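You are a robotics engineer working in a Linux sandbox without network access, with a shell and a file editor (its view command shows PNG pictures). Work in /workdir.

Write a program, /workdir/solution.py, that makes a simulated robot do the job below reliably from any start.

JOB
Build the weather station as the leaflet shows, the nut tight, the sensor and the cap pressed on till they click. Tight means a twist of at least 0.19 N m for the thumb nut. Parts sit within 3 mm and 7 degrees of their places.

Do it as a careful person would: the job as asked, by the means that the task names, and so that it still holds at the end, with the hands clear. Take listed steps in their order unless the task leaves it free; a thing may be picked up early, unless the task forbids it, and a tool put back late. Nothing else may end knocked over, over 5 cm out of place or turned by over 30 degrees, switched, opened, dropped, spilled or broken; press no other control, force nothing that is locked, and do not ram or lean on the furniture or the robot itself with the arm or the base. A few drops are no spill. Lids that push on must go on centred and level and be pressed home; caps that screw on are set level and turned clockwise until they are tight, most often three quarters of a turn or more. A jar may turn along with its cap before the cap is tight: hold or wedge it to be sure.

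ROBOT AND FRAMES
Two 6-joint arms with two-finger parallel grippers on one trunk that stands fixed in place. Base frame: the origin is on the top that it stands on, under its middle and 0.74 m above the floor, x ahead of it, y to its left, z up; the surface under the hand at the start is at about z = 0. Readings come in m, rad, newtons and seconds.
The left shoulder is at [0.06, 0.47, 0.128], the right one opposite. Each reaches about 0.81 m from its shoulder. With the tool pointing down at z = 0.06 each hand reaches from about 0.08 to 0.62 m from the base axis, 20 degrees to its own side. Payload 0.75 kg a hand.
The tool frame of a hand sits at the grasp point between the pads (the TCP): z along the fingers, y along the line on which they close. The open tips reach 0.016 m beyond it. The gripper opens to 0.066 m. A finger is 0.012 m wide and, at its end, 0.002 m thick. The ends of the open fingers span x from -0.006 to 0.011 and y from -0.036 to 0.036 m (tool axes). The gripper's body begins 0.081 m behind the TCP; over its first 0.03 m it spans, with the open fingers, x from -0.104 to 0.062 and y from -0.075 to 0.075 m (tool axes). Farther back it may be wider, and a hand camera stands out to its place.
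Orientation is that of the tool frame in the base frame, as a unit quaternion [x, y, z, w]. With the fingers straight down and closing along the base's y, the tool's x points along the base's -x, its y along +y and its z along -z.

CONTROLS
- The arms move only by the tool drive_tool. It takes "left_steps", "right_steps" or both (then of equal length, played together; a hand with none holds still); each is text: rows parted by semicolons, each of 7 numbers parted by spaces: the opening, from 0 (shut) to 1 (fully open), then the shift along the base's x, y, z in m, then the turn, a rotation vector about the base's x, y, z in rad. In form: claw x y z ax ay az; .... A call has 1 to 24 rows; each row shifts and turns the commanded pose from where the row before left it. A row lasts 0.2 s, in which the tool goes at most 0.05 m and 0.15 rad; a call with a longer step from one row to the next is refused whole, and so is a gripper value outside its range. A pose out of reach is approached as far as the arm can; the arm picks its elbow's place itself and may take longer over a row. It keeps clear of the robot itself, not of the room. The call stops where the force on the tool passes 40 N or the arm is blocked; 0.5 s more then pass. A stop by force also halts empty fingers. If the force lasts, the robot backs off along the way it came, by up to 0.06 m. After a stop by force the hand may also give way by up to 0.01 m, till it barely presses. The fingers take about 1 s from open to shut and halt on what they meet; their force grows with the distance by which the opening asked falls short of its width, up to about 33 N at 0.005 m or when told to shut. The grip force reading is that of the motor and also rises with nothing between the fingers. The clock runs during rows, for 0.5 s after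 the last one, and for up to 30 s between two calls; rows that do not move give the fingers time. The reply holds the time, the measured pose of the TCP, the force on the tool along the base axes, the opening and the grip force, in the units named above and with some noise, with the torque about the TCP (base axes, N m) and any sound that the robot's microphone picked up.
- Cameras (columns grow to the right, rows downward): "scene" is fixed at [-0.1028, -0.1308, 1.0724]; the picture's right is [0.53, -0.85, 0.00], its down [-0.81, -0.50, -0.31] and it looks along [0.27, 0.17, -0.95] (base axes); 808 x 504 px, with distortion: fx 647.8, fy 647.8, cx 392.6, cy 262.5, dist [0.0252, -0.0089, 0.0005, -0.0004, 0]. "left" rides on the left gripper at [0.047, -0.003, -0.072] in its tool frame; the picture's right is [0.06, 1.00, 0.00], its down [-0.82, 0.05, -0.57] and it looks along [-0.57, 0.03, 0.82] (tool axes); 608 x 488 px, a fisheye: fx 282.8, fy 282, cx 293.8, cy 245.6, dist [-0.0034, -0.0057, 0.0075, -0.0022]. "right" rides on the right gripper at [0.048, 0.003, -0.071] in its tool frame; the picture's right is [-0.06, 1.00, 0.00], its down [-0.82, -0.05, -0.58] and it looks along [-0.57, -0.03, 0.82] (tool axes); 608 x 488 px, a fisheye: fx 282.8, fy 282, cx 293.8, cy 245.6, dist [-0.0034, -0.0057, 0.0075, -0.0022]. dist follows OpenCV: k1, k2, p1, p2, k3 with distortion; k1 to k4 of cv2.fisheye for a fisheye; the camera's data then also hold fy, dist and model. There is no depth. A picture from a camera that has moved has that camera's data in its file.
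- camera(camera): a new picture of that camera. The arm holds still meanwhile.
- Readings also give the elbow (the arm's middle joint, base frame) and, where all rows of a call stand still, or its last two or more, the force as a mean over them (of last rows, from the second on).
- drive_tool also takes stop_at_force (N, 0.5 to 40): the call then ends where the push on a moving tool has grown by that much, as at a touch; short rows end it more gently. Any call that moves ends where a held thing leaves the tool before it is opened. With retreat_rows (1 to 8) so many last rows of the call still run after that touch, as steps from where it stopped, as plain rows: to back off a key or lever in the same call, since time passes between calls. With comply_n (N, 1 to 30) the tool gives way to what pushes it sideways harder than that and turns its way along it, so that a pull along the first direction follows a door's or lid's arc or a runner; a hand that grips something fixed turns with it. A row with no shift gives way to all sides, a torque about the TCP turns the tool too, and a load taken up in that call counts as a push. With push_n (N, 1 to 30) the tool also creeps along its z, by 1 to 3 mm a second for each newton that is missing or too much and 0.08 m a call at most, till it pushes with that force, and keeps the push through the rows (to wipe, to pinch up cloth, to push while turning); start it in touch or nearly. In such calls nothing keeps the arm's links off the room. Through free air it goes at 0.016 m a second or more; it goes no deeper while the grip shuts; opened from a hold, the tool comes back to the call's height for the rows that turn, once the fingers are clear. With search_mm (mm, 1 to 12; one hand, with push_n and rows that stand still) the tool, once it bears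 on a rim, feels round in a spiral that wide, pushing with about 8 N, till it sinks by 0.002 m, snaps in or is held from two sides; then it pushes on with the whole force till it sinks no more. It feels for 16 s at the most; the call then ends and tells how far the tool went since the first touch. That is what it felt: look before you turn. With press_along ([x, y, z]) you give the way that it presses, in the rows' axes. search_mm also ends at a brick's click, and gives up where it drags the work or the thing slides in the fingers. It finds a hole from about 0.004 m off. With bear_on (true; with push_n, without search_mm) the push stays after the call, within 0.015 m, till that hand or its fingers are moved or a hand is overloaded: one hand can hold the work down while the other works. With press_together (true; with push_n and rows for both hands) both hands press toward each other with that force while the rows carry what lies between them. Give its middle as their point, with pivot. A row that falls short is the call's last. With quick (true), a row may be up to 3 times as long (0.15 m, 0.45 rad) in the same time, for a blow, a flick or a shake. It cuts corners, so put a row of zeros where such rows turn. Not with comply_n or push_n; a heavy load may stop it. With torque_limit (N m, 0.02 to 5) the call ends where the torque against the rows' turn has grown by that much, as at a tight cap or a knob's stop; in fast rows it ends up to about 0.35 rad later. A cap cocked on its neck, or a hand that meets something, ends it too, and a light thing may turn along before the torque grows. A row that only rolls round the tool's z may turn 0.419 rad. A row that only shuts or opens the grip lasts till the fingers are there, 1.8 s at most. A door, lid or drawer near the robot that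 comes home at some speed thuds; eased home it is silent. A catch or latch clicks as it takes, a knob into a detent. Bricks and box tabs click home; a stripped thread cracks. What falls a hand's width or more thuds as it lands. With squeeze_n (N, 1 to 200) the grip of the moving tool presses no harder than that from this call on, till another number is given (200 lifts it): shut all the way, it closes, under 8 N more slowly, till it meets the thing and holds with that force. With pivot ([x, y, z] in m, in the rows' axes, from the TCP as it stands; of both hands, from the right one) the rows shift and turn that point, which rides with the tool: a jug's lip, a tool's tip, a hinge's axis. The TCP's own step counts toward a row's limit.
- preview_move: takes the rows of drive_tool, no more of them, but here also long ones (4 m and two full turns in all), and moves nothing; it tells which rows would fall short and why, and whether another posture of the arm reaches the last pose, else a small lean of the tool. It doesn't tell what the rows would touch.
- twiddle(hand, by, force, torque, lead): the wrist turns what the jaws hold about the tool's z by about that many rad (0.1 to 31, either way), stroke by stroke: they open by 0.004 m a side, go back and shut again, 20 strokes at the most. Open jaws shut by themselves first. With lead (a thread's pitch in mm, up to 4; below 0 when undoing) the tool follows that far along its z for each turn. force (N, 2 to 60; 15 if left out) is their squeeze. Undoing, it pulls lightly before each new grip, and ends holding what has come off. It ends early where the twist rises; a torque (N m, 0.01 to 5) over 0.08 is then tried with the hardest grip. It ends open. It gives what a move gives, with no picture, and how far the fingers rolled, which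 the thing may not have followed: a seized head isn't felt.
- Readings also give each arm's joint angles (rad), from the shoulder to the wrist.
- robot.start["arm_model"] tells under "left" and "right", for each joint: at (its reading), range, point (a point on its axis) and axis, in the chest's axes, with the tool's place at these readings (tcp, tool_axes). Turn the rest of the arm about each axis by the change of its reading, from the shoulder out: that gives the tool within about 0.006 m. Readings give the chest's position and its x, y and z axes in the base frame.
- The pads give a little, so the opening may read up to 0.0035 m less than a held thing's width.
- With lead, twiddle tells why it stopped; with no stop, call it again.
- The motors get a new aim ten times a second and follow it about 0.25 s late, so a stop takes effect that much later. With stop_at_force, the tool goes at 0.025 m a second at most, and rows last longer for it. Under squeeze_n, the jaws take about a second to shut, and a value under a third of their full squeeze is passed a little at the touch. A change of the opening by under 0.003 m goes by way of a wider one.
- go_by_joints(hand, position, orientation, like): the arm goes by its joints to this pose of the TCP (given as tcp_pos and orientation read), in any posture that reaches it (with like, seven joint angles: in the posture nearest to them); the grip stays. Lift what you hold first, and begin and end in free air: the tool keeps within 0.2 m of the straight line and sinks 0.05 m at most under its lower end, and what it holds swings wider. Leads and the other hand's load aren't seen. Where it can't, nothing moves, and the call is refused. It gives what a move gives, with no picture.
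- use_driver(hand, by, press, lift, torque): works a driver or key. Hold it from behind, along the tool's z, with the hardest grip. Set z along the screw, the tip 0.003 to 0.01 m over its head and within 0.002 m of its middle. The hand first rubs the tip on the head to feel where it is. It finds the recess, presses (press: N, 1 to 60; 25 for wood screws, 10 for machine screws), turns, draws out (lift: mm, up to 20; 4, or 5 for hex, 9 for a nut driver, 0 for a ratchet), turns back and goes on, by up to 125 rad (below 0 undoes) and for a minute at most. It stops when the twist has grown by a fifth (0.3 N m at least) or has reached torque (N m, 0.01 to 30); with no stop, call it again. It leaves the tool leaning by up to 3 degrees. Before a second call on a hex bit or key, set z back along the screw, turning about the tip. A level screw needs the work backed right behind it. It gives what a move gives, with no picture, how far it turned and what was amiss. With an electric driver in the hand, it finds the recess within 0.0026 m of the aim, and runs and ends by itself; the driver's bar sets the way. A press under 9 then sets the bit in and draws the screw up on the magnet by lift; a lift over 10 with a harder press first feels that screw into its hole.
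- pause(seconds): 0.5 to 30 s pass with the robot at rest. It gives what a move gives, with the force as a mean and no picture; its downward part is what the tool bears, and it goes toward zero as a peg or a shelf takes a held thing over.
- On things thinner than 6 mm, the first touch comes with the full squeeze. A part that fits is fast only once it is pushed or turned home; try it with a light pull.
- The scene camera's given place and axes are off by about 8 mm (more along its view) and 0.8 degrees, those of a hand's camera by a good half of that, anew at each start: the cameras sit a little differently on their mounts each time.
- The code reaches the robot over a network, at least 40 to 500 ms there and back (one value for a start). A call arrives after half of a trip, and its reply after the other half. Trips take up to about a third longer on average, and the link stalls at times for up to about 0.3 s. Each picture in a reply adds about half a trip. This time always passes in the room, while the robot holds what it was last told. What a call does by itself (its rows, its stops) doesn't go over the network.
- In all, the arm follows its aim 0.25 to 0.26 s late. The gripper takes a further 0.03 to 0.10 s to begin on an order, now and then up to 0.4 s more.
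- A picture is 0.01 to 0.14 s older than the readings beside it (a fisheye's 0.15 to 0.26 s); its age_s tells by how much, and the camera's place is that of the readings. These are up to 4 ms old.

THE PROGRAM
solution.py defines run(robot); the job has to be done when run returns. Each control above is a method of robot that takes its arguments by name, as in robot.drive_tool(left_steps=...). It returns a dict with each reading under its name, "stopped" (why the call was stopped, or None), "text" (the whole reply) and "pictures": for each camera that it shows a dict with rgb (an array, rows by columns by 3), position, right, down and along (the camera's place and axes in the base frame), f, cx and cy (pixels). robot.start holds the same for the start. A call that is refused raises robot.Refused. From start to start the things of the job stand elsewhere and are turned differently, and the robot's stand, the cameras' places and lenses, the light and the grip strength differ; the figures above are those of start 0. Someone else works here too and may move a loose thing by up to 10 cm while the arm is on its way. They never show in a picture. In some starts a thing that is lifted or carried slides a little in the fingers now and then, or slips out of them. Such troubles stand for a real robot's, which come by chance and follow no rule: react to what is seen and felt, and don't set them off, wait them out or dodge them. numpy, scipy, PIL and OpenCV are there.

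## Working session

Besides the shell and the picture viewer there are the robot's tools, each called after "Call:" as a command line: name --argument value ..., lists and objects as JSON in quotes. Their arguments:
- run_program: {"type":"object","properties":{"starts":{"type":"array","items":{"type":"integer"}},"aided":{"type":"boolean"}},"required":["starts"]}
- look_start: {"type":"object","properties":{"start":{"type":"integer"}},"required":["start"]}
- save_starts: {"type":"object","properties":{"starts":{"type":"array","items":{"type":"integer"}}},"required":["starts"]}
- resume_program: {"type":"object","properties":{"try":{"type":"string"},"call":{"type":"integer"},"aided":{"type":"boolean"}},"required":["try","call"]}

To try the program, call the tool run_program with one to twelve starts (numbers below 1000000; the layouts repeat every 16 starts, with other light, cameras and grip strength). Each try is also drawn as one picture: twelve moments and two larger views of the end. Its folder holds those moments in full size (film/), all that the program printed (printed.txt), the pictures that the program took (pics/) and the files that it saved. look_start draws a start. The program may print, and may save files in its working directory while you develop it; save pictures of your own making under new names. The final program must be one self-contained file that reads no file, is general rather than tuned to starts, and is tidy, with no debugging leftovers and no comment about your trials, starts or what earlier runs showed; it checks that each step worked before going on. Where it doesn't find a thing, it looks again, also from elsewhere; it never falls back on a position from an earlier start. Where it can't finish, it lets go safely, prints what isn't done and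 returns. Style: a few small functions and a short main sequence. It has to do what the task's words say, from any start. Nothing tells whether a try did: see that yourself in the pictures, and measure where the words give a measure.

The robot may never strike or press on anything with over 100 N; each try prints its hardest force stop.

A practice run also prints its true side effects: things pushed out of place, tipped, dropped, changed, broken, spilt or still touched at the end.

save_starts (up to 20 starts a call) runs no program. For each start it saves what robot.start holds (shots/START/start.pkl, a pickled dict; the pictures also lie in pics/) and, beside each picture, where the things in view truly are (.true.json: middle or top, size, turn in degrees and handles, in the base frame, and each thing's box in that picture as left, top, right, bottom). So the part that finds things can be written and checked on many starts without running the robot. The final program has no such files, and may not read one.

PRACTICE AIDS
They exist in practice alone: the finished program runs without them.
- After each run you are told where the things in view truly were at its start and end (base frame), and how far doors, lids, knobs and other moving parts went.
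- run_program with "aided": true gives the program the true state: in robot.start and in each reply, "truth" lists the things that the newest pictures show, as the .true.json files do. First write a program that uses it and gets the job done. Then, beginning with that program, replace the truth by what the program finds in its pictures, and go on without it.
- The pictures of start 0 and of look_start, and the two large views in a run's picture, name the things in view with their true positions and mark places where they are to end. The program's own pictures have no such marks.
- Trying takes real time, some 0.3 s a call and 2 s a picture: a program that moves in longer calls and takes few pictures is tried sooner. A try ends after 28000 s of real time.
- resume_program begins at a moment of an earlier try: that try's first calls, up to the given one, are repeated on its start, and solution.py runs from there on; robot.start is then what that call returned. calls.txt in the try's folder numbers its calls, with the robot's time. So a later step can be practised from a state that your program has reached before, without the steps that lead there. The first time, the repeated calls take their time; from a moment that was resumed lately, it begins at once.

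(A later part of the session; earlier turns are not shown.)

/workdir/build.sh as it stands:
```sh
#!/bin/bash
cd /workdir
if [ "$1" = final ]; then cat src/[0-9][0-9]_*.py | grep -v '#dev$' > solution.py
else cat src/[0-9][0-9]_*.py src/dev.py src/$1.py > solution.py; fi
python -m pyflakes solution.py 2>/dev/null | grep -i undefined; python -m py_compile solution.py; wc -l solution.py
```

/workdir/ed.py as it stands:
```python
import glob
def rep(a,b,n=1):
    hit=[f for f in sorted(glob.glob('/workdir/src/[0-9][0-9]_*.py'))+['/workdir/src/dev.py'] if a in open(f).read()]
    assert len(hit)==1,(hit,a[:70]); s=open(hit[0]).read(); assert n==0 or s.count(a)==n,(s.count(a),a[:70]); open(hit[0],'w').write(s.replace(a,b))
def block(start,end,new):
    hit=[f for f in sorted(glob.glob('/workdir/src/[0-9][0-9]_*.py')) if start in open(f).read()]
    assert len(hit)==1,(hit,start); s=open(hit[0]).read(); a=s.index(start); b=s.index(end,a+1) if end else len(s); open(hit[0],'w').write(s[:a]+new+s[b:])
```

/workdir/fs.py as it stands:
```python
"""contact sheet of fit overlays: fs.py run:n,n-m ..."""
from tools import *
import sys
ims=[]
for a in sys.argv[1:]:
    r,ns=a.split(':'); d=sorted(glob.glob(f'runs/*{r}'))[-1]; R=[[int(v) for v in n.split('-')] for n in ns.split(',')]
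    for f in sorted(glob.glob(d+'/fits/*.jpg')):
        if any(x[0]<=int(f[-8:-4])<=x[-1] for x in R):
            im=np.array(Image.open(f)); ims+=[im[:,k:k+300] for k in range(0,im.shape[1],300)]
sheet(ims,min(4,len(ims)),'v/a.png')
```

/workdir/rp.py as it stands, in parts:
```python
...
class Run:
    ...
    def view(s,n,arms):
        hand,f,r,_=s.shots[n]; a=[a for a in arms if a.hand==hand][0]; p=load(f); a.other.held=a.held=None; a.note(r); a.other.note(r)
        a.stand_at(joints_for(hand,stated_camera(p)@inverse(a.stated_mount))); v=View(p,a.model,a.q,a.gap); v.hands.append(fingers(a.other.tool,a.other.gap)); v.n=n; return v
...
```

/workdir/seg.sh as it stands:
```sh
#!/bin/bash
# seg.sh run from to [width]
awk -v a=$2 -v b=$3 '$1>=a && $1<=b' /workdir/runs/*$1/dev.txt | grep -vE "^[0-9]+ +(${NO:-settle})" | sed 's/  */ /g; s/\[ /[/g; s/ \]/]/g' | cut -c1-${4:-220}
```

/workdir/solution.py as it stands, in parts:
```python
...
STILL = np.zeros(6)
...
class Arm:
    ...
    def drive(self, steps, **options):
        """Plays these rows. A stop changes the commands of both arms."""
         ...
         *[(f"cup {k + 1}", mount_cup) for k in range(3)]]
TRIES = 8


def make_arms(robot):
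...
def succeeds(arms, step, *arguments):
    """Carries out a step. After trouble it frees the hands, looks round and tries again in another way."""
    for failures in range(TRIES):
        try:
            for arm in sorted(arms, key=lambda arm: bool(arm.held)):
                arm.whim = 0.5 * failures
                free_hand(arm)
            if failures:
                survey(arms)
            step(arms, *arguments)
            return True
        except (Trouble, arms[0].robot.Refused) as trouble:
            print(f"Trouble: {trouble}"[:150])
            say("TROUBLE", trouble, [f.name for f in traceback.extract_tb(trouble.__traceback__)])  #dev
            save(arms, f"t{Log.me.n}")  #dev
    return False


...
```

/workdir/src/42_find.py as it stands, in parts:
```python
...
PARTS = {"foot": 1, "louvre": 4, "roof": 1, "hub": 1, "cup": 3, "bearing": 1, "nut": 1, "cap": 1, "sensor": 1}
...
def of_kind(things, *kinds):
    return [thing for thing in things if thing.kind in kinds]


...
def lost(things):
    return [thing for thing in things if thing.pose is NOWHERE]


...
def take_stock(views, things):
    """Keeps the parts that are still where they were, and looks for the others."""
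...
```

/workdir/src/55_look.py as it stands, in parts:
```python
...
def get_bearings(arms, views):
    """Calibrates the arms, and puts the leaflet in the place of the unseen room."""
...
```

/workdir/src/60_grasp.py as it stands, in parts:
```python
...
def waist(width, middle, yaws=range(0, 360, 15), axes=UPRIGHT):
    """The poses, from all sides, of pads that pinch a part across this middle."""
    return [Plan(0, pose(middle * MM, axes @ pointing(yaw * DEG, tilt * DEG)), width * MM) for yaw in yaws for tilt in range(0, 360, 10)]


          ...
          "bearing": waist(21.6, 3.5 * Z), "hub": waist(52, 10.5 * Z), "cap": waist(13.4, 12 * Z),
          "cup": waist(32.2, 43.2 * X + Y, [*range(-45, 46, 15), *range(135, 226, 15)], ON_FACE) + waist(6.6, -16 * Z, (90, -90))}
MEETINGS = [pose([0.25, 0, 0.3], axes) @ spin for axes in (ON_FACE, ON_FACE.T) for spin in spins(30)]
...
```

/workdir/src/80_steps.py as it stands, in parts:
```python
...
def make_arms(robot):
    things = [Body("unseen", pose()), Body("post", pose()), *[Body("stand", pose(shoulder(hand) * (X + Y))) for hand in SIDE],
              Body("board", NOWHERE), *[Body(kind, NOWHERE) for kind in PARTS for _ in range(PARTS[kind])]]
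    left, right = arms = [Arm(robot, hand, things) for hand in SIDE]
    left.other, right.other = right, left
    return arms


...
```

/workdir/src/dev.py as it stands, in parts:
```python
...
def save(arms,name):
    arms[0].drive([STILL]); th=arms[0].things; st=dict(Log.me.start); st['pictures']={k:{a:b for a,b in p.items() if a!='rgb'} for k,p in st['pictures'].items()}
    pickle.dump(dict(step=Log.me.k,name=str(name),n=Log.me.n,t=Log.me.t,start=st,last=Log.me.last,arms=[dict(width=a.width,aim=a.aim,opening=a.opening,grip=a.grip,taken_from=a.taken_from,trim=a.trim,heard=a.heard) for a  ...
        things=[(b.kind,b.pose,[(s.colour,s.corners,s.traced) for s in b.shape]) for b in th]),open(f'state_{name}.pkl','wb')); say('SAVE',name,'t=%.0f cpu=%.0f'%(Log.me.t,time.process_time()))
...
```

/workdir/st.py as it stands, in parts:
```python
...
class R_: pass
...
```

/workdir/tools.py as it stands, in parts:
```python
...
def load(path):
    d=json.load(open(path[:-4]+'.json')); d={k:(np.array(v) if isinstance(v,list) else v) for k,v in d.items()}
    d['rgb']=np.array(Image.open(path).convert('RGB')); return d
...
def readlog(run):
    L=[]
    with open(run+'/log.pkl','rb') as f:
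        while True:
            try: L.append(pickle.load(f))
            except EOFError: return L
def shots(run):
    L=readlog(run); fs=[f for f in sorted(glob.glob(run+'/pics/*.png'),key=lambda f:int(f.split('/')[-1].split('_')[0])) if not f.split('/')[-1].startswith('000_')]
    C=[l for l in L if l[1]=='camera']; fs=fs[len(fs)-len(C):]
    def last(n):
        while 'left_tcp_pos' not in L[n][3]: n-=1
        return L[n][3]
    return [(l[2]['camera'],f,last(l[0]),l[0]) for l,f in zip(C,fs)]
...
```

```bash
cd /workdir && grep -H " gap .* 32.20" runs/0[23]*/dev.txt | sed 's/runs.//; s/.dev.txt//' | tr '\n' ';'; echo; grep -n '"cup"' -A6 src/30_shapes.py | head -40; ./seg.sh 038_start77 610 628 150 | head -5; grep -A14 "^616 newest" runs/038_start77/dev.txt; OMP_NUM_THREADS=1 python fs.py 038_start76:628-633 038_start81:650-656 038_start77:612-627
```

```text
036_start60:1325 gap 32.20 32.20;037_start65:869 gap 31.40 32.20;037_start65:967 gap 32.20 32.20;037_start66:726 gap 32.20 32.20;037_start68:1040 gap 31.30 32.20;037_start68:1216 gap 31.30 32.20;037_start71:914 gap 31.10 32.20;037_start72:823 gap 31.40 32.20;037_start74:672 gap 0.00 32.20;038_start76:633 gap 0.00 32.20;038_start76:720 gap 31.30 32.20;038_start76:793 gap 32.30 32.20;038_start81:656 gap 0.00 32.20;038_start81:813 gap 31.70 32.20;
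123:    "cup": [Solid("black", BOWL + [43.2, 2.2, 0]), Solid("black", box((-6, 6), (-6, 6), (-6.8, 6.7), 0.6)),
124-            Solid("black", box((-3.3, 3.3), (-3.3, 3.3), (-21.4, 0), 0.5)), Solid("black", box((0, 29), (-2.5, 2.5), (-2.1, 2.1)))],
125-    "board": [Solid("wood", box((-120, 120), (-75, 75), (0, 11))), Solid("wood", box((-102, -86), (-43, -33), (11, 19)), False),
126-              *[Solid("wood", box((x - 9, x + 9), (y - 9, y + 9), (11, 27)), False) for x, y in BLOCKS],
127-              *[Solid("hole", box((x - 3.7, x + 3.7), (y - 3.7, y + 3.7), (27, 27.02))) for x, y in BLOCKS]],
128-    "leaflet": [Solid("white", spun(box((-210, 210), (0, 3), (0, 297)), -LEAFLET_LEAN * X)),
129-                Solid("table", np.vstack([box((-205, 205), (15, 193), (0,)), box((-205, 205), (140, 193), (250,))]), False)],
610 SAVE 10 t=1239 cpu=286
610 watch 0.83 True
610 watch 0.20 True
612 seek observe rotor 0.96/883 d[0.1 -0.1 0. -0.1 -0.1 0.]
612 fit observe rotor 0.96/882 d[-0.1 0. -0.1 -0. -0. -0.]
616 newest 0.89
618 settle [-1.49 -2.83 -6.37] [-0.7   0.17  0.16]
619 settle [-1.47 -2.87 -6.36] [-0.32 -0.02  0.09]
620 settle [-1.63 -3.15 -6.11] [-1.5   0.35  0.1 ]
621 settle [-1.48 -3.15 -6.06] [-1.38  0.16  0.11]
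622 settle [-1.5  -3.22 -6.16] [-1.03 -0.17  0.22]
623 settle [-1.45 -3.29 -6.23] [-0.76 -0.41  0.22]
624 settle [-1.85 -3.86 -6.36] [-1.17 -0.4   0.25]
625 settle [-1.77 -4.15 -6.3 ] [-0.98  0.4   0.06]
627 TROUBLE the fingers cannot get at the cup ['succeeds', 'mount_cup', 'put_on', 'bring', 'take']
628 SAVE t627 t=1272 cpu=295
687 stock board 0.91 [ 294. -148.   -1.] foot 0.79 [210. 135.   1.] cup 0.90 [ 326. -358.    5.] cup 0.89 [ 182. -155.    8.] cup 0.81 [382. 115.   6.]
694 rest cup [689, 691, 694] 0.93 [ 0.2  1.  -0. ] 0.93 [ 0.2  1.  -0. ] 0.93 [ 0.2  1.  -0. ] 0.63 [ 0.2  1.  -0.1]
694 watch 1.40 False
695 watch 0.68 False
```

View /workdir/v/a.png

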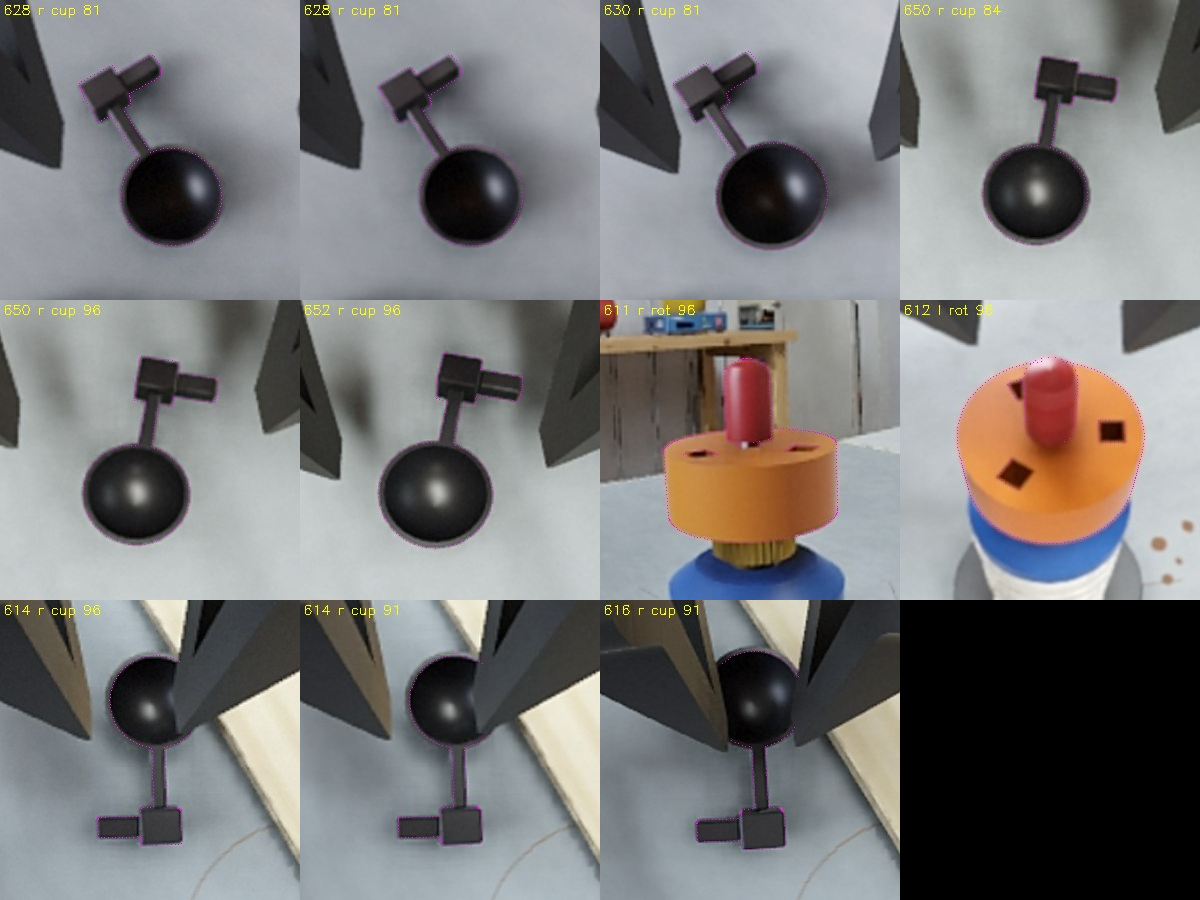

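```bash
cd /workdir && python - <<'E'
from ed import *
rep('waist(32.2, 43.2 * X + Y,','waist(32.2, 43.2 * X - 2.5 * Y,')
E
./build.sh f
cat > q17.py <<'E'
from rp import *
import time
for name in sys.argv[1:]:
    t=time.time(); d=sorted(glob.glob(f'/workdir/runs/*{name}'))[-1]; L=readlog(d)
    R=Run.__new__(Run); R.shots={x[3]:x for x in shots(d)}
    r=R_(); r.start=dict(L[0][3]); r.start['pictures']={h:load(f'{d}/pics/000_{h}.png') for h in ('left','right')}
    arms=make_arms(r); V=[R.view(n,arms) for n in sorted(R.shots)[:30]]
    get_bearings(arms,V); th=arms[0].things; take_stock(V,th)
    print(name,'%.0fs'%(time.time()-t),'lost',[b.kind for b in lost(th)],*[f'{b.kind[:3]} {b.match:.2f}' for b in of_kind(th,'board',*PARTS)],flush=True)
E
export OMP_NUM_THREADS=1; (python q17.py 038_start78 038_start80 038_start82 038_start83 > q17a.txt 2>&1 &) ; python q17.py 038_start84 038_start88 038_start90 038_start79 2>&1 | tail; sleep 15; cat q17a.txt | tail; for s in 78 79 80 82 83 84 88 90; do tail -1 runs/038_start$s/printed.txt; done
```

```text
1933 solution.py
038_start84 75s lost [] boa 0.94 foo 0.86 lou 0.96 lou 0.90 lou 0.91 lou 0.92 roo 0.99 hub 1.00 cup 0.94 cup 0.90 cup 0.50 bea 0.87 nut 1.00 cap 0.97 sen 0.77
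038_start88 36s lost [] boa 0.94 foo 0.86 lou 0.96 lou 0.97 lou 0.95 lou 0.93 roo 0.97 hub 0.99 cup 0.92 cup 0.98 cup 0.88 bea 0.83 nut 0.99 cap 0.99 sen 0.83
038_start90 42s lost [] boa 0.94 foo 0.89 lou 0.90 lou 0.96 lou 0.97 lou 0.96 roo 0.99 hub 1.00 cup 0.93 cup 0.95 cup 0.85 bea 0.90 nut 0.97 cap 0.96 sen 0.77
038_start79 30s lost [] boa 0.86 foo 0.88 lou 0.95 lou 0.96 lou 0.91 lou 0.96 roo 0.95 hub 1.00 cup 0.89 cup 0.93 cup 0.91 bea 0.91 nut 0.99 cap 1.00 sen 0.88
038_start78 48s lost [] boa 0.91 foo 0.92 lou 0.96 lou 0.96 lou 0.92 lou 0.90 roo 0.99 hub 1.00 cup 0.97 cup 0.84 cup 0.74 bea 0.90 nut 0.95 cap 1.00 sen 0.74
038_start80 72s lost [] boa 0.95 foo 0.81 lou 0.91 lou 0.90 lou 0.88 lou 0.83 roo 1.00 hub 1.00 cup 0.76 cup 0.74 cup 0.70 bea 0.83 nut 0.89 cap 1.00 sen 0.81
038_start82 52s lost [] boa 0.95 foo 0.90 lou 0.95 lou 0.94 lou 0.94 lou 0.90 roo 0.93 hub 0.99 cup 0.96 cup 0.84 cup 0.82 bea 0.81 nut 0.95 cap 1.00 sen 0.81
left 13 t=116 cpu=35
left 11 t=557 cpu=58
left 13 t=127 cpu=64
left 13 t=117 cpu=33
left 13 t=116 cpu=35
left 13 t=113 cpu=28
left 13 t=146 cpu=28
left 13 t=116 cpu=30
```

```bash
cd /workdir && cat q17a.txt | tail -1 && python - <<'E'
from ed import *
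rep('''TRIES = 8
''','''TRIES = 8
UNCLEAR = ValueError, IndexError, cv2.error  # Pictures that show too little leave the geometry without an answer.
''')
rep('except (Trouble, arms[0].robot.Refused) as trouble:','except (Trouble, arms[0].robot.Refused, *UNCLEAR) as trouble:')
s=open('src/dev.py').read(); s=s.replace("    arms[0].drive([STILL]); th=arms[0].things; st=","    th=arms[0].things; st="); open('src/dev.py','w').write(s)
E
./build.sh f; grep -n "drive(\[STILL\])" solution.py; export OMP_NUM_THREADS=1; (python mock.py 20 2>&1 | tail -4 | cut -c1-400 > m1.txt &); python mock.py 28 2>&1 | tail -4 | cut -c1-400; sleep 20; cat m1.txt
```

```text
038_start82 52s lost [] boa 0.95 foo 0.90 lou 0.95 lou 0.94 lou 0.94 lou 0.90 roo 0.93 hub 0.99 cup 0.96 cup 0.84 cup 0.82 bea 0.81 nut 0.95 cap 1.00 sen 0.81
1934 solution.py
-- 28 foo l 3.2, sen r 0.9, lou l 0.3, lou l 0.0, lou r 0.0, lou l 0.0, roo l 0.0, nut r 0.1, bea l 0.0, hub r 0.3, cap l 0.0, cup r 1.6, cup r 2.6, rot l 1.4, cup r 1.3, cup r 2.7, rot l 1.7, cup r 1.3, left 0 t=0 cpu=57
calls 550 rows 3576 cpu 61
-- 20 sen r 3.8, foo l 0.7, sen r 0.3, lou l 0.3, lou l 0.0, lou l 0.1, lou l 0.3, roo l 0.3, nut r 0.0, bea r 0.0, hub r 0.0, cap l 0.0, cup l 1.2, rot l 1.9, cup r 1.8, cup r 2.8, rot l 1.4, cup r 1.2, left 0 t=0 cpu=50
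calls 536 rows 3296 cpu 54
```

Call:
run_program --starts '[100,104,105,106,98,94,95,96,99,92,86,91]'

```text
start 100: the program ran to its end; ended at 1926 s after 851 calls; force stops 0; side effects: none; picture: runs/039_start100/film.png
truly, at the start (base frame, m): mast foot middle [0.245, 0.019, 0.086], turned -118.0 degrees; louvre dish middle [0.374, 0.327, 0.008], turned 106.0 degrees; louvre dish middle [0.278, 0.279, 0.008], turned 22.0 degrees; louvre dish middle [0.077, 0.135, 0.008], turned 167.0 degrees; louvre dish middle [0.159, 0.225, 0.008], turned 159.0 degrees; roof dish middle [0.323, 0.451, 0.008], turned -153.0 degrees; ball bearing middle [0.207, -0.15, 0.021], turned -90.0 degrees; rotor hub middle [0.155, -0.272, 0.017], turned 112.0 degrees; wind cup middle [0.375, -0.134, 0.008], turned -103.0 degrees; wind cup middle [0.384, 0.075, 0.008], turned -158.0 degrees; wind cup middle [0.068, -0.031, 0.008], turned -142.0 degrees; humidity sensor middle [0.235, -0.215, 0.021], turned -53.0 degrees; thumb nut middle [0.371, -0.281, 0.007], turned -21.0 degrees; mast cap middle [0.217, 0.16, 0.012], turned 118.0 degrees; leaflet middle [0.544, 0.029, 0.133], turned -87.0 degrees; parts board middle [0.245, -0.195, 0.014], turned -90.0 degrees
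truly, at the end (base frame, m): mast foot middle [0.215, 0.052, 0.086], turned -53.0 degrees; louvre dish middle [0.215, 0.052, 0.1], turned -39.0 degrees; louvre dish middle [0.215, 0.052, 0.068], turned -40.0 degrees; louvre dish middle [0.215, 0.052, 0.084], turned 5.0 degrees; louvre dish middle [0.215, 0.052, 0.052], turned 107.0 degrees; roof dish middle [0.215, 0.052, 0.116], turned -176.0 degrees; rotor hub middle [0.215, 0.052, 0.151], turned -165.0 degrees; wind cup middle [0.243, 0.018, 0.166], turned -45.0 degrees; wind cup middle [0.23, 0.094, 0.166], turned 75.0 degrees; wind cup middle [0.171, 0.044, 0.166], turned -165.0 degrees; humidity sensor middle [0.2, 0.04, 0.029], turned 129.0 degrees; thumb nut middle [0.215, 0.052, 0.131], turned 130.0 degrees; mast cap middle [0.215, 0.052, 0.176], turned 86.0 degrees; parts board middle [0.245, -0.196, 0.014], turned -90.0 degrees
Trouble: the fingers cannot get at the cup
left 0 t=1926 cpu=523

start 104: the program ran to its end; ended at 2237 s after 1034 calls; force stops 0; side effects: none; picture: runs/039_start104/film.png
truly, at the start (base frame, m): mast foot middle [0.291, -0.004, 0.086], turned 103.0 degrees; louvre dish middle [0.228, 0.343, 0.008], turned 38.0 degrees; louvre dish middle [0.316, 0.346, 0.008], turned 0.0 degrees; louvre dish middle [0.367, 0.187, 0.008], turned -149.0 degrees; louvre dish middle [0.092, 0.194, 0.008], turned 77.0 degrees; roof dish middle [0.273, 0.113, 0.008], turned 67.0 degrees; ball bearing middle [0.257, -0.2, 0.021], turned -90.0 degrees; rotor hub middle [0.173, -0.153, 0.011], turned 163.0 degrees; wind cup middle [0.09, 0.096, 0.008], turned 122.0 degrees; wind cup middle [0.246, -0.306, 0.018], turned -7.0 degrees; wind cup middle [0.413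, -0.219, 0.008], turned 43.0 degrees; humidity sensor middle [0.371, -0.396, 0.01], turned -71.0 degrees; thumb nut middle [0.285, -0.334, 0.018], turned -169.0 degrees; mast cap middle [0.175, -0.422, 0.012], turned -156.0 degrees; parts board middle [0.295, -0.245, 0.014], turned -90.0 degrees; leaflet middle [0.547, -0.102, 0.133], turned -87.0 degrees
truly, at the end (base frame, m): mast foot middle [0.201, 0.027, 0.086], turned -3.0 degrees; louvre dish middle [0.201, 0.027, 0.084], turned -12.0 degrees; louvre dish middle [0.201, 0.027, 0.068], turned -12.0 degrees; louvre dish middle [0.201, 0.027, 0.052], turned -12.0 degrees; louvre dish middle [0.201, 0.027, 0.1], turned -57.0 degrees; roof dish middle [0.201, 0.027, 0.116], turned -73.0 degrees; rotor hub middle [0.202, 0.027, 0.151], turned 122.0 degrees; wind cup middle [0.246, 0.024, 0.166], turned 2.0 degrees; wind cup middle [0.182, 0.067, 0.166], turned 122.0 degrees; wind cup middle [0.177, -0.01, 0.166], turned -118.0 degrees; humidity sensor middle [0.2, 0.008, 0.029], turned -4.0 degrees; mast cap middle [0.201, 0.027, 0.176], turned -128.0 degrees; parts board middle [0.295, -0.245, 0.014], turned -90.0 degrees; leaflet middle [0.547, -0.102, 0.133], turned -87.0 degrees
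Trouble: stopped in row 6 (left hand): the held thing left the tool; the commanded pose is now the measured one
Trouble: stopped in row 5 (right hand): the held thing left the tool; the commanded pose is now the measured one
left 0 t=2237 cpu=554

start 105: the program ran to its end; ended at 1855 s after 829 calls; force stops 0; side effects: none; picture: runs/039_start105/film.png
truly, at the start (base frame, m): mast foot middle [0.135, 0.003, 0.086], turned 72.0 degrees; louvre dish middle [0.104, 0.16, 0.008], turned 21.0 degrees; louvre dish middle [0.103, 0.352, 0.008], turned -97.0 degrees; louvre dish middle [0.26, 0.093, 0.008], turned 172.0 degrees; louvre dish middle [0.311, 0.301, 0.008], turned -128.0 degrees; roof dish middle [0.212, 0.198, 0.008], turned -36.0 degrees; ball bearing middle [0.207, -0.2, 0.021], turned -90.0 degrees; rotor hub middle [0.194, -0.279, 0.022], turned -136.0 degrees; wind cup middle [0.031, -0.216, 0.008], turned -131.0 degrees; wind cup middle [0.333, -0.166, 0.011], turned 1.0 degrees; wind cup middle [0.322, -0.041, 0.008], turned 53.0 degrees; humidity sensor middle [0.182, -0.395, 0.005], turned 154.0 degrees; thumb nut middle [0.162, -0.101, 0.007], turned -104.0 degrees; mast cap middle [0.444, -0.336, 0.012], turned -39.0 degrees; leaflet middle [0.519, 0.065, 0.133], turned -94.0 degrees; parts board middle [0.245, -0.245, 0.014], turned -90.0 degrees
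truly, at the end (base frame, m): mast foot middle [0.188, 0.019, 0.086], turned 59.0 degrees; louvre dish middle [0.104, 0.16, 0.008], turned 21.0 degrees; louvre dish middle [0.103, 0.352, 0.008], turned -97.0 degrees; louvre dish middle [0.26, 0.093, 0.008], turned 172.0 degrees; louvre dish middle [0.311, 0.301, 0.008], turned -128.0 degrees; roof dish middle [0.212, 0.198, 0.008], turned -36.0 degrees; ball bearing middle [0.207, -0.2, 0.021], turned -90.0 degrees; rotor hub middle [0.194, -0.279, 0.022], turned -136.0 degrees; wind cup middle [0.031, -0.216, 0.008], turned -131.0 degrees; wind cup middle [0.333, -0.166, 0.011], turned 1.0 degrees; wind cup middle [0.322, -0.041, 0.008], turned 53.0 degrees; humidity sensor middle [0.336, 0.054, 0.005], turned 1.0 degrees; thumb nut middle [0.162, -0.101, 0.007], turned -104.0 degrees; mast cap middle [0.444, -0.336, 0.012], turned -39.0 degrees; parts board middle [0.245, -0.245, 0.014], turned -90.0 degrees; leaflet middle [0.519, 0.065, 0.133], turned -94.0 degrees
Trouble: the left arm finds no free way
Trouble: the left arm finds no free way
Trouble: the left arm finds no free way
Trouble: the left arm finds no free way
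Trouble: the left arm finds no free way
Trouble: the left arm finds no free way
Trouble: the left arm finds no free way
Trouble: the left arm finds no free way
left 13 t=1855 cpu=207

start 106: the program ran to its end; ended at 1882 s after 837 calls; force stops 0; side effects: none; picture: runs/039_start106/film.png
truly, at the start (base frame, m): mast foot middle [0.223, 0.023, 0.086], turned 63.0 degrees; louvre dish middle [0.231, 0.142, 0.008], turned -4.0 degrees; louvre dish middle [0.34, 0.161, 0.008], turned -133.0 degrees; louvre dish middle [0.204, 0.33, 0.008], turned -90.0 degrees; louvre dish middle [0.366, 0.365, 0.008], turned 9.0 degrees; roof dish middle [0.279, 0.341, 0.008], turned 80.0 degrees; ball bearing middle [0.257, -0.15, 0.021], turned -90.0 degrees; rotor hub middle [0.411, -0.213, 0.011], turned -150.0 degrees; wind cup middle [0.336, -0.385, 0.008], turned -166.0 degrees; wind cup middle [0.442, -0.029, 0.008], turned 100.0 degrees; wind cup middle [0.226, -0.326, 0.009], turned -50.0 degrees; humidity sensor middle [0.369, -0.004, 0.01], turned -72.0 degrees; thumb nut middle [0.174, -0.192, 0.007], turned 126.0 degrees; mast cap middle [0.107, -0.145, 0.012], turned 180.0 degrees; parts board middle [0.295, -0.195, 0.014], turned -90.0 degrees; leaflet middle [0.588, -0.081, 0.133], turned -89.0 degrees
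truly, at the end (base frame, m): mast foot middle [0.202, 0.061, 0.086], turned -15.0 degrees; louvre dish middle [0.202, 0.061, 0.084], turned 173.0 degrees; louvre dish middle [0.202, 0.061, 0.1], turned -5.0 degrees; louvre dish middle [0.202, 0.061, 0.068], turned -143.0 degrees; louvre dish middle [0.202, 0.061, 0.052], turned 100.0 degrees; roof dish middle [0.202, 0.061, 0.116], turned 85.0 degrees; rotor hub middle [0.202, 0.061, 0.151], turned -136.0 degrees; wind cup middle [0.243, 0.045, 0.166], turned -16.0 degrees; wind cup middle [0.195, 0.105, 0.166], turned 104.0 degrees; wind cup middle [0.167, 0.033, 0.166], turned -136.0 degrees; humidity sensor middle [0.197, 0.043, 0.029], turned -15.0 degrees; mast cap middle [0.202, 0.061, 0.176], turned -151.0 degrees; parts board middle [0.295, -0.195, 0.014], turned -90.0 degrees
Trouble: the hub is no longer where it was
left 0 t=1882 cpu=460

start 98: the program ran to its end; ended at 1811 s after 788 calls; force stops 0; side effects: none; picture: runs/039_start98/film.png
truly, at the start (base frame, m): mast foot middle [0.25, 0.007, 0.086], turned -8.0 degrees; louvre dish middle [0.145, 0.216, 0.008], turned 19.0 degrees; louvre dish middle [0.377, -0.019, 0.008], turned 172.0 degrees; louvre dish middle [0.184, 0.345, 0.008], turned -68.0 degrees; louvre dish middle [0.33, 0.187, 0.008], turned -26.0 degrees; roof dish middle [0.135, -0.01, 0.008], turned 39.0 degrees; ball bearing middle [0.257, -0.2, 0.021], turned -90.0 degrees; rotor hub middle [0.428, -0.337, 0.011], turned -165.0 degrees; wind cup middle [0.115, -0.109, 0.008], turned 118.0 degrees; wind cup middle [0.342, -0.187, 0.018], turned 169.0 degrees; wind cup middle [0.383, -0.132, 0.008], turned -48.0 degrees; humidity sensor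 middle [0.39, -0.266, 0.01], turned 5.0 degrees; thumb nut middle [0.178, -0.249, 0.007], turned -165.0 degrees; mast cap middle [0.367, -0.076, 0.012], turned 71.0 degrees; parts board middle [0.295, -0.245, 0.014], turned -90.0 degrees; leaflet middle [0.574, -0.056, 0.133], turned -91.0 degrees
truly, at the end (base frame, m): mast foot middle [0.229, 0.067, 0.086], turned 0.0 degrees; louvre dish middle [0.228, 0.067, 0.084], turned -123.0 degrees; louvre dish middle [0.228, 0.066, 0.068], turned -179.0 degrees; louvre dish middle [0.229, 0.067, 0.1], turned -124.0 degrees; louvre dish middle [0.228, 0.066, 0.052], turned -43.0 degrees; roof dish middle [0.228, 0.066, 0.116], turned -122.0 degrees; rotor hub middle [0.228, 0.067, 0.151], turned 115.0 degrees; wind cup middle [0.272, 0.059, 0.166], turned -5.0 degrees; wind cup middle [0.214, 0.109, 0.166], turned 115.0 degrees; wind cup middle [0.2, 0.033, 0.166], turned -125.0 degrees; humidity sensor middle [0.228, 0.048, 0.029], turned -2.0 degrees; mast cap middle [0.229, 0.067, 0.176], turned 138.0 degrees; parts board middle [0.294, -0.245, 0.014], turned -90.0 degrees
left 0 t=1811 cpu=408

start 94: the program ran to its end; ended at 1972 s after 804 calls; force stops 0; side effects: none; picture: runs/039_start94/film.png
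truly, at the start (base frame, m): mast foot middle [0.306, 0.099, 0.086], turned 105.0 degrees; louvre dish middle [0.15, 0.147, 0.008], turned -63.0 degrees; louvre dish middle [0.34, 0.21, 0.008], turned -99.0 degrees; louvre dish middle [0.231, 0.309, 0.008], turned -169.0 degrees; louvre dish middle [0.459, 0.34, 0.008], turned -43.0 degrees; roof dish middle [0.143, 0.323, 0.008], turned 107.0 degrees; ball bearing middle [0.257, -0.1, 0.021], turned -90.0 degrees; rotor hub middle [0.411, 0.038, 0.011], turned 178.0 degrees; wind cup middle [0.421, -0.159, 0.008], turned -3.0 degrees; wind cup middle [0.129, -0.281, 0.008], turned -81.0 degrees; wind cup middle [0.175, 0.052, 0.008], turned 80.0 degrees; humidity sensor middle [0.2, -0.131, 0.01], turned -89.0 degrees; thumb nut middle [0.335, -0.028, 0.018], turned 77.0 degrees; mast cap middle [0.434, 0.166, 0.012], turned -151.0 degrees; parts board middle [0.295, -0.145, 0.014], turned -90.0 degrees; leaflet middle [0.57, 0.053, 0.133], turned -87.0 degrees
truly, at the end (base frame, m): mast foot middle [0.258, 0.098, 0.086], turned 37.0 degrees; louvre dish middle [0.258, 0.097, 0.052], turned -89.0 degrees; louvre dish middle [0.258, 0.097, 0.084], turned -134.0 degrees; louvre dish middle [0.258, 0.097, 0.068], turned -134.0 degrees; louvre dish middle [0.258, 0.097, 0.1], turned -179.0 degrees; roof dish middle [0.258, 0.098, 0.116], turned 151.0 degrees; rotor hub middle [0.258, 0.098, 0.151], turned 120.0 degrees; wind cup middle [0.232, 0.062, 0.166], turned -120.0 degrees; wind cup middle [0.24, 0.139, 0.166], turned 120.0 degrees; wind cup middle [0.303, 0.094, 0.166], turned 0.0 degrees; humidity sensor middle [0.269, 0.083, 0.029], turned 37.0 degrees; thumb nut middle [0.258, 0.098, 0.131],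 turned -134.0 degrees; mast cap middle [0.258, 0.098, 0.176], turned -100.0 degrees; parts board middle [0.295, -0.146, 0.014], turned -90.0 degrees
left 0 t=1972 cpu=415

start 95: the program ran to its end; ended at 1670 s after 760 calls; force stops 0; side effects: none; picture: runs/039_start95/film.png
truly, at the start (base frame, m): mast foot middle [0.179, 0.04, 0.086], turned 32.0 degrees; louvre dish middle [0.307, 0.297, 0.008], turned -129.0 degrees; louvre dish middle [0.065, 0.209, 0.008], turned -144.0 degrees; louvre dish middle [0.294, 0.141, 0.008], turned 82.0 degrees; louvre dish middle [0.299, -0.007, 0.008], turned -28.0 degrees; roof dish middle [0.067, 0.316, 0.008], turned 65.0 degrees; ball bearing middle [0.207, -0.15, 0.021], turned -90.0 degrees; rotor hub middle [0.157, -0.327, 0.017], turned 55.0 degrees; wind cup middle [0.392, -0.177, 0.008], turned 97.0 degrees; wind cup middle [0.029, -0.092, 0.008], turned 137.0 degrees; wind cup middle [0.255, -0.199, 0.019], turned 146.0 degrees; humidity sensor middle [0.293, -0.156, 0.021], turned 58.0 degrees; thumb nut middle [0.33, -0.294, 0.01], turned 165.0 degrees; mast cap middle [0.368, 0.174, 0.012], turned -95.0 degrees; leaflet middle [0.539, 0.077, 0.133], turned -86.0 degrees; parts board middle [0.245, -0.195, 0.014], turned -90.0 degrees
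truly, at the end (base frame, m): mast foot middle [0.177, 0.055, 0.086], turned 23.0 degrees; louvre dish middle [0.176, 0.054, 0.052], turned -2.0 degrees; louvre dish middle [0.176, 0.055, 0.068], turned -40.0 degrees; louvre dish middle [0.176, 0.055, 0.084], turned 140.0 degrees; louvre dish middle [0.176, 0.055, 0.1], turned -175.0 degrees; roof dish middle [0.176, 0.055, 0.116], turned 143.0 degrees; rotor hub middle [0.177, 0.054, 0.151], turned 41.0 degrees; wind cup middle [0.213, 0.08, 0.166], turned 41.0 degrees; wind cup middle [0.136, 0.073, 0.166], turned 161.0 degrees; wind cup middle [0.181, 0.01, 0.166], turned -79.0 degrees; humidity sensor middle [0.184, 0.037, 0.029], turned 24.0 degrees; mast cap middle [0.177, 0.055, 0.176], turned 174.0 degrees; parts board middle [0.244, -0.196, 0.014], turned -90.0 degrees; leaflet middle [0.539, 0.077, 0.133], turned -86.0 degrees
left 0 t=1670 cpu=421

start 96: the program ran to its end; ended at 1718 s after 755 calls; force stops 0; side effects: none; picture: runs/039_start96/film.png
truly, at the start (base frame, m): mast foot middle [0.326, -0.005, 0.086], turned -7.0 degrees; louvre dish middle [0.151, 0.053, 0.008], turned -88.0 degrees; louvre dish middle [0.347, 0.098, 0.008], turned -177.0 degrees; louvre dish middle [0.126, 0.343, 0.008], turned 65.0 degrees; louvre dish middle [0.154, 0.197, 0.008], turned -105.0 degrees; roof dish middle [0.386, 0.27, 0.008], turned 175.0 degrees; ball bearing middle [0.257, -0.2, 0.021], turned -90.0 degrees; rotor hub middle [0.351, -0.411, 0.011], turned -23.0 degrees; wind cup middle [0.415, -0.176, 0.008], turned 55.0 degrees; wind cup middle [0.454, -0.296, 0.008], turned -35.0 degrees; wind cup middle [0.213, -0.2, 0.011], turned 141.0 degrees; humidity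 sensor middle [0.416, -0.385, 0.01], turned -9.0 degrees; thumb nut middle [0.188, -0.107, 0.007], turned -167.0 degrees; mast cap middle [0.37, 0.207, 0.012], turned 0.0 degrees; leaflet middle [0.567, -0.024, 0.133], turned -92.0 degrees; parts board middle [0.295, -0.245, 0.014], turned -90.0 degrees
truly, at the end (base frame, m): mast foot middle [0.248, -0.032, 0.086], turned -36.0 degrees; louvre dish middle [0.249, -0.032, 0.068], turned -173.0 degrees; louvre dish middle [0.249, -0.032, 0.084], turned 7.0 degrees; louvre dish middle [0.249, -0.032, 0.1], turned -95.0 degrees; louvre dish middle [0.248, -0.032, 0.052], turned 172.0 degrees; roof dish middle [0.249, -0.033, 0.116], turned -118.0 degrees; rotor hub middle [0.249, -0.032, 0.151], turned 1.0 degrees; wind cup middle [0.224, -0.069, 0.166], turned -119.0 degrees; wind cup middle [0.293, -0.035, 0.166], turned 1.0 degrees; wind cup middle [0.229, 0.008, 0.166], turned 121.0 degrees; humidity sensor middle [0.237, -0.047, 0.029], turned 145.0 degrees; thumb nut middle [0.248, -0.032, 0.131], turned 41.0 degrees; mast cap middle [0.248, -0.032, 0.176], turned -106.0 degrees; parts board middle [0.294, -0.246, 0.014], turned -90.0 degrees
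left 0 t=1718 cpu=403

start 99: the program ran to its end; ended at 1913 s after 797 calls; force stops 0; side effects: none; picture: runs/039_start99/film.png
truly, at the start (base frame, m): mast foot middle [0.127, -0.011, 0.086], turned 92.0 degrees; louvre dish middle [0.263, 0.012, 0.008], turned -95.0 degrees; louvre dish middle [-0.003, 0.167, 0.008], turned -122.0 degrees; louvre dish middle [0.069, 0.285, 0.008], turned 107.0 degrees; louvre dish middle [0.171, 0.247, 0.008], turned 75.0 degrees; roof dish middle [0.278, 0.332, 0.008], turned -17.0 degrees; ball bearing middle [0.107, -0.2, 0.021], turned -90.0 degrees; rotor hub middle [0.151, -0.27, 0.022], turned -169.0 degrees; wind cup middle [-0.084, -0.245, 0.008], turned -152.0 degrees; wind cup middle [0.309, -0.292, 0.008], turned -83.0 degrees; wind cup middle [0.275, -0.212, 0.008], turned 17.0 degrees; humidity sensor middle [0.232, 0.065, 0.01], turned -35.0 degrees; thumb nut middle [0.238, -0.104, 0.007], turned 120.0 degrees; mast cap middle [0.301, -0.408, 0.012], turned 121.0 degrees; leaflet middle [0.432, 0.043, 0.133], turned -96.0 degrees; parts board middle [0.145, -0.245, 0.014], turned -90.0 degrees
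truly, at the end (base frame, m): mast foot middle [0.158, -0.017, 0.086], turned 57.0 degrees; louvre dish middle [0.158, -0.017, 0.084], turned 3.0 degrees; louvre dish middle [0.158, -0.017, 0.052], turned -86.0 degrees; louvre dish middle [0.158, -0.017, 0.1], turned 48.0 degrees; louvre dish middle [0.158, -0.017, 0.068], turned 4.0 degrees; roof dish middle [0.158, -0.017, 0.116], turned 75.0 degrees; rotor hub middle [0.157, -0.017, 0.151], turned 45.0 degrees; wind cup middle [0.165, -0.061, 0.166], turned -75.0 degrees; wind cup middle [0.192, 0.012, 0.166], turned 45.0 degrees; wind cup middle [0.116, -0.002, 0.166], turned 165.0 degrees; humidity sensor middle [0.173, -0.028, 0.029], turned -122.0 degrees; mast cap middle [0.158, -0.017, 0.176], turned -138.0 degrees; parts board middle [0.145, -0.246, 0.014], turned -90.0 degrees; leaflet middle [0.432, 0.043, 0.133], turned -96.0 degrees
left 0 t=1913 cpu=420

start 92: the program ran to its end; ended at 1999 s after 864 calls; force stops 0; side effects: none; picture: runs/039_start92/film.png
truly, at the start (base frame, m): mast foot middle [0.273, 0.107, 0.086], turned -84.0 degrees; louvre dish middle [0.391, 0.063, 0.008], turned 27.0 degrees; louvre dish middle [0.315, 0.277, 0.008], turned 19.0 degrees; louvre dish middle [0.132, 0.157, 0.008], turned 71.0 degrees; louvre dish middle [0.272, 0.415, 0.008], turned -162.0 degrees; roof dish middle [0.367, 0.393, 0.008], turned -116.0 degrees; ball bearing middle [0.208, -0.079, 0.021], turned -95.0 degrees; rotor hub middle [0.152, -0.23, 0.019], turned -146.0 degrees; wind cup middle [0.468, -0.18, 0.008], turned -46.0 degrees; wind cup middle [0.169, -0.354, 0.008], turned -97.0 degrees; wind cup middle [0.533, -0.076, 0.008], turned 66.0 degrees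; humidity sensor middle [0.311, -0.156, 0.021], turned 111.0 degrees; thumb nut middle [0.429, -0.078, 0.007], turned 2.0 degrees; mast cap middle [0.393, -0.019, 0.012], turned -141.0 degrees; parts board middle [0.241, -0.127, 0.014], turned -95.0 degrees; leaflet middle [0.55, 0.19, 0.133], turned -92.0 degrees
truly, at the end (base frame, m): mast foot middle [0.227, 0.099, 0.086], turned -55.0 degrees; louvre dish middle [0.227, 0.099, 0.1], turned -150.0 degrees; louvre dish middle [0.227, 0.099, 0.052], turned -59.0 degrees; louvre dish middle [0.227, 0.099, 0.084], turned -60.0 degrees; louvre dish middle [0.227, 0.099, 0.068], turned -104.0 degrees; roof dish middle [0.227, 0.099, 0.116], turned 142.0 degrees; rotor hub middle [0.227, 0.099, 0.151], turned -42.0 degrees; wind cup middle [0.24, 0.141, 0.166], turned 78.0 degrees; wind cup middle [0.331, -0.003, 0.014], turned -80.0 degrees; wind cup middle [0.184, 0.089, 0.166], turned -162.0 degrees; humidity sensor middle [0.212, 0.088, 0.029], turned 126.0 degrees; mast cap middle [0.227, 0.099, 0.176], turned -168.0 degrees; parts board middle [0.241, -0.127, 0.014], turned -95.0 degrees; leaflet middle [0.55, 0.19, 0.133], turned -92.0 degrees
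Trouble: the rotor is not where it should be
left 0 t=1998 cpu=517

start 86: the program ran to its end; ended at 1806 s after 753 calls; force stops 0; side effects: none; picture: runs/039_start86/film.png
truly, at the start (base frame, m): mast foot middle [0.24, 0.069, 0.086], turned -102.0 degrees; louvre dish middle [0.228, 0.299, 0.008], turned 156.0 degrees; louvre dish middle [0.281, 0.195, 0.008], turned 110.0 degrees; louvre dish middle [0.268, 0.418, 0.008], turned -119.0 degrees; louvre dish middle [0.427, 0.29, 0.008], turned 87.0 degrees; roof dish middle [0.125, 0.288, 0.008], turned -151.0 degrees; ball bearing middle [0.266, -0.085, 0.021], turned -87.0 degrees; rotor hub middle [0.224, -0.153, 0.019], turned 179.0 degrees; wind cup middle [0.416, -0.059, 0.008], turned 118.0 degrees; wind cup middle [0.236, -0.355, 0.008], turned 65.0 degrees; wind cup middle [0.374, -0.372, 0.008], turned -35.0 degrees; humidity sensor middle [0.296, -0.227, 0.021], turned -63.0 degrees; thumb nut middle [0.166, -0.103, 0.007], turned 49.0 degrees; mast cap middle [0.364, 0.044, 0.012], turned 17.0 degrees; parts board middle [0.307, -0.128, 0.014], turned -87.0 degrees; leaflet middle [0.574, 0.0, 0.133], turned -91.0 degrees
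truly, at the end (base frame, m): mast foot middle [0.213, 0.096, 0.086], turned -64.0 degrees; louvre dish middle [0.213, 0.097, 0.052], turned -60.0 degrees; louvre dish middle [0.213, 0.096, 0.084], turned 23.0 degrees; louvre dish middle [0.213, 0.096, 0.068], turned -112.0 degrees; louvre dish middle [0.213, 0.096, 0.1], turned -127.0 degrees; roof dish middle [0.213, 0.096, 0.116], turned -126.0 degrees; rotor hub middle [0.213, 0.096, 0.151], turned -118.0 degrees; wind cup middle [0.189, 0.059, 0.166], turned -118.0 degrees; wind cup middle [0.258, 0.093, 0.166], turned 2.0 degrees; wind cup middle [0.193, 0.136, 0.166], turned 122.0 degrees; humidity sensor middle [0.196, 0.088, 0.029], turned -62.0 degrees; mast cap middle [0.213, 0.096, 0.176], turned -13.0 degrees; parts board middle [0.307, -0.128, 0.014], turned -87.0 degrees
left 0 t=1806 cpu=498

start 91: the program ran to its end; ended at 2023 s after 811 calls; force stops 0; side effects: none; picture: runs/039_start91/film.png
truly, at the start (base frame, m): mast foot middle [0.211, 0.034, 0.086], turned -96.0 degrees; louvre dish middle [0.146, 0.138, 0.008], turned -77.0 degrees; louvre dish middle [0.027, 0.325, 0.008], turned 33.0 degrees; louvre dish middle [0.024, 0.109, 0.008], turned -80.0 degrees; louvre dish middle [0.288, 0.271, 0.008], turned -144.0 degrees; roof dish middle [0.231, 0.436, 0.008], turned -159.0 degrees; ball bearing middle [0.207, -0.15, 0.021], turned -90.0 degrees; rotor hub middle [0.317, -0.009, 0.011], turned 49.0 degrees; wind cup middle [0.243, 0.156, 0.008], turned -151.0 degrees; wind cup middle [0.275, -0.221, 0.019], turned 11.0 degrees; wind cup middle [0.02, -0.216, 0.008], turned -10.0 degrees; humidity sensor middle [0.135, 0.064, 0.01], turned -130.0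 degrees; thumb nut middle [0.15, -0.113, 0.007], turned -172.0 degrees; mast cap middle [0.385, -0.34, 0.012], turned -93.0 degrees; leaflet middle [0.506, -0.013, 0.133], turned -79.0 degrees; parts board middle [0.245, -0.195, 0.014], turned -90.0 degrees
truly, at the end (base frame, m): mast foot middle [0.212, 0.029, 0.086], turned -145.0 degrees; louvre dish middle [0.212, 0.029, 0.068], turned 145.0 degrees; louvre dish middle [0.212, 0.029, 0.1], turned 80.0 degrees; louvre dish middle [0.212, 0.029, 0.084], turned 125.0 degrees; louvre dish middle [0.212, 0.029, 0.052], turned 18.0 degrees; roof dish middle [0.212, 0.029, 0.116], turned 32.0 degrees; rotor hub middle [0.212, 0.029, 0.151], turned -141.0 degrees; wind cup middle [0.252, 0.009, 0.166], turned -21.0 degrees; wind cup middle [0.174, 0.005, 0.166], turned -141.0 degrees; wind cup middle [0.209, 0.074, 0.166], turned 99.0 degrees; humidity sensor middle [0.201, 0.045, 0.029], turned -147.0 degrees; thumb nut middle [0.212, 0.029, 0.131], turned 104.0 degrees; mast cap middle [0.212, 0.029, 0.176], turned -91.0 degrees; parts board middle [0.245, -0.195, 0.014], turned -90.0 degrees
Trouble: the nut is no longer where it was
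left 0 t=2022 cpu=437
```

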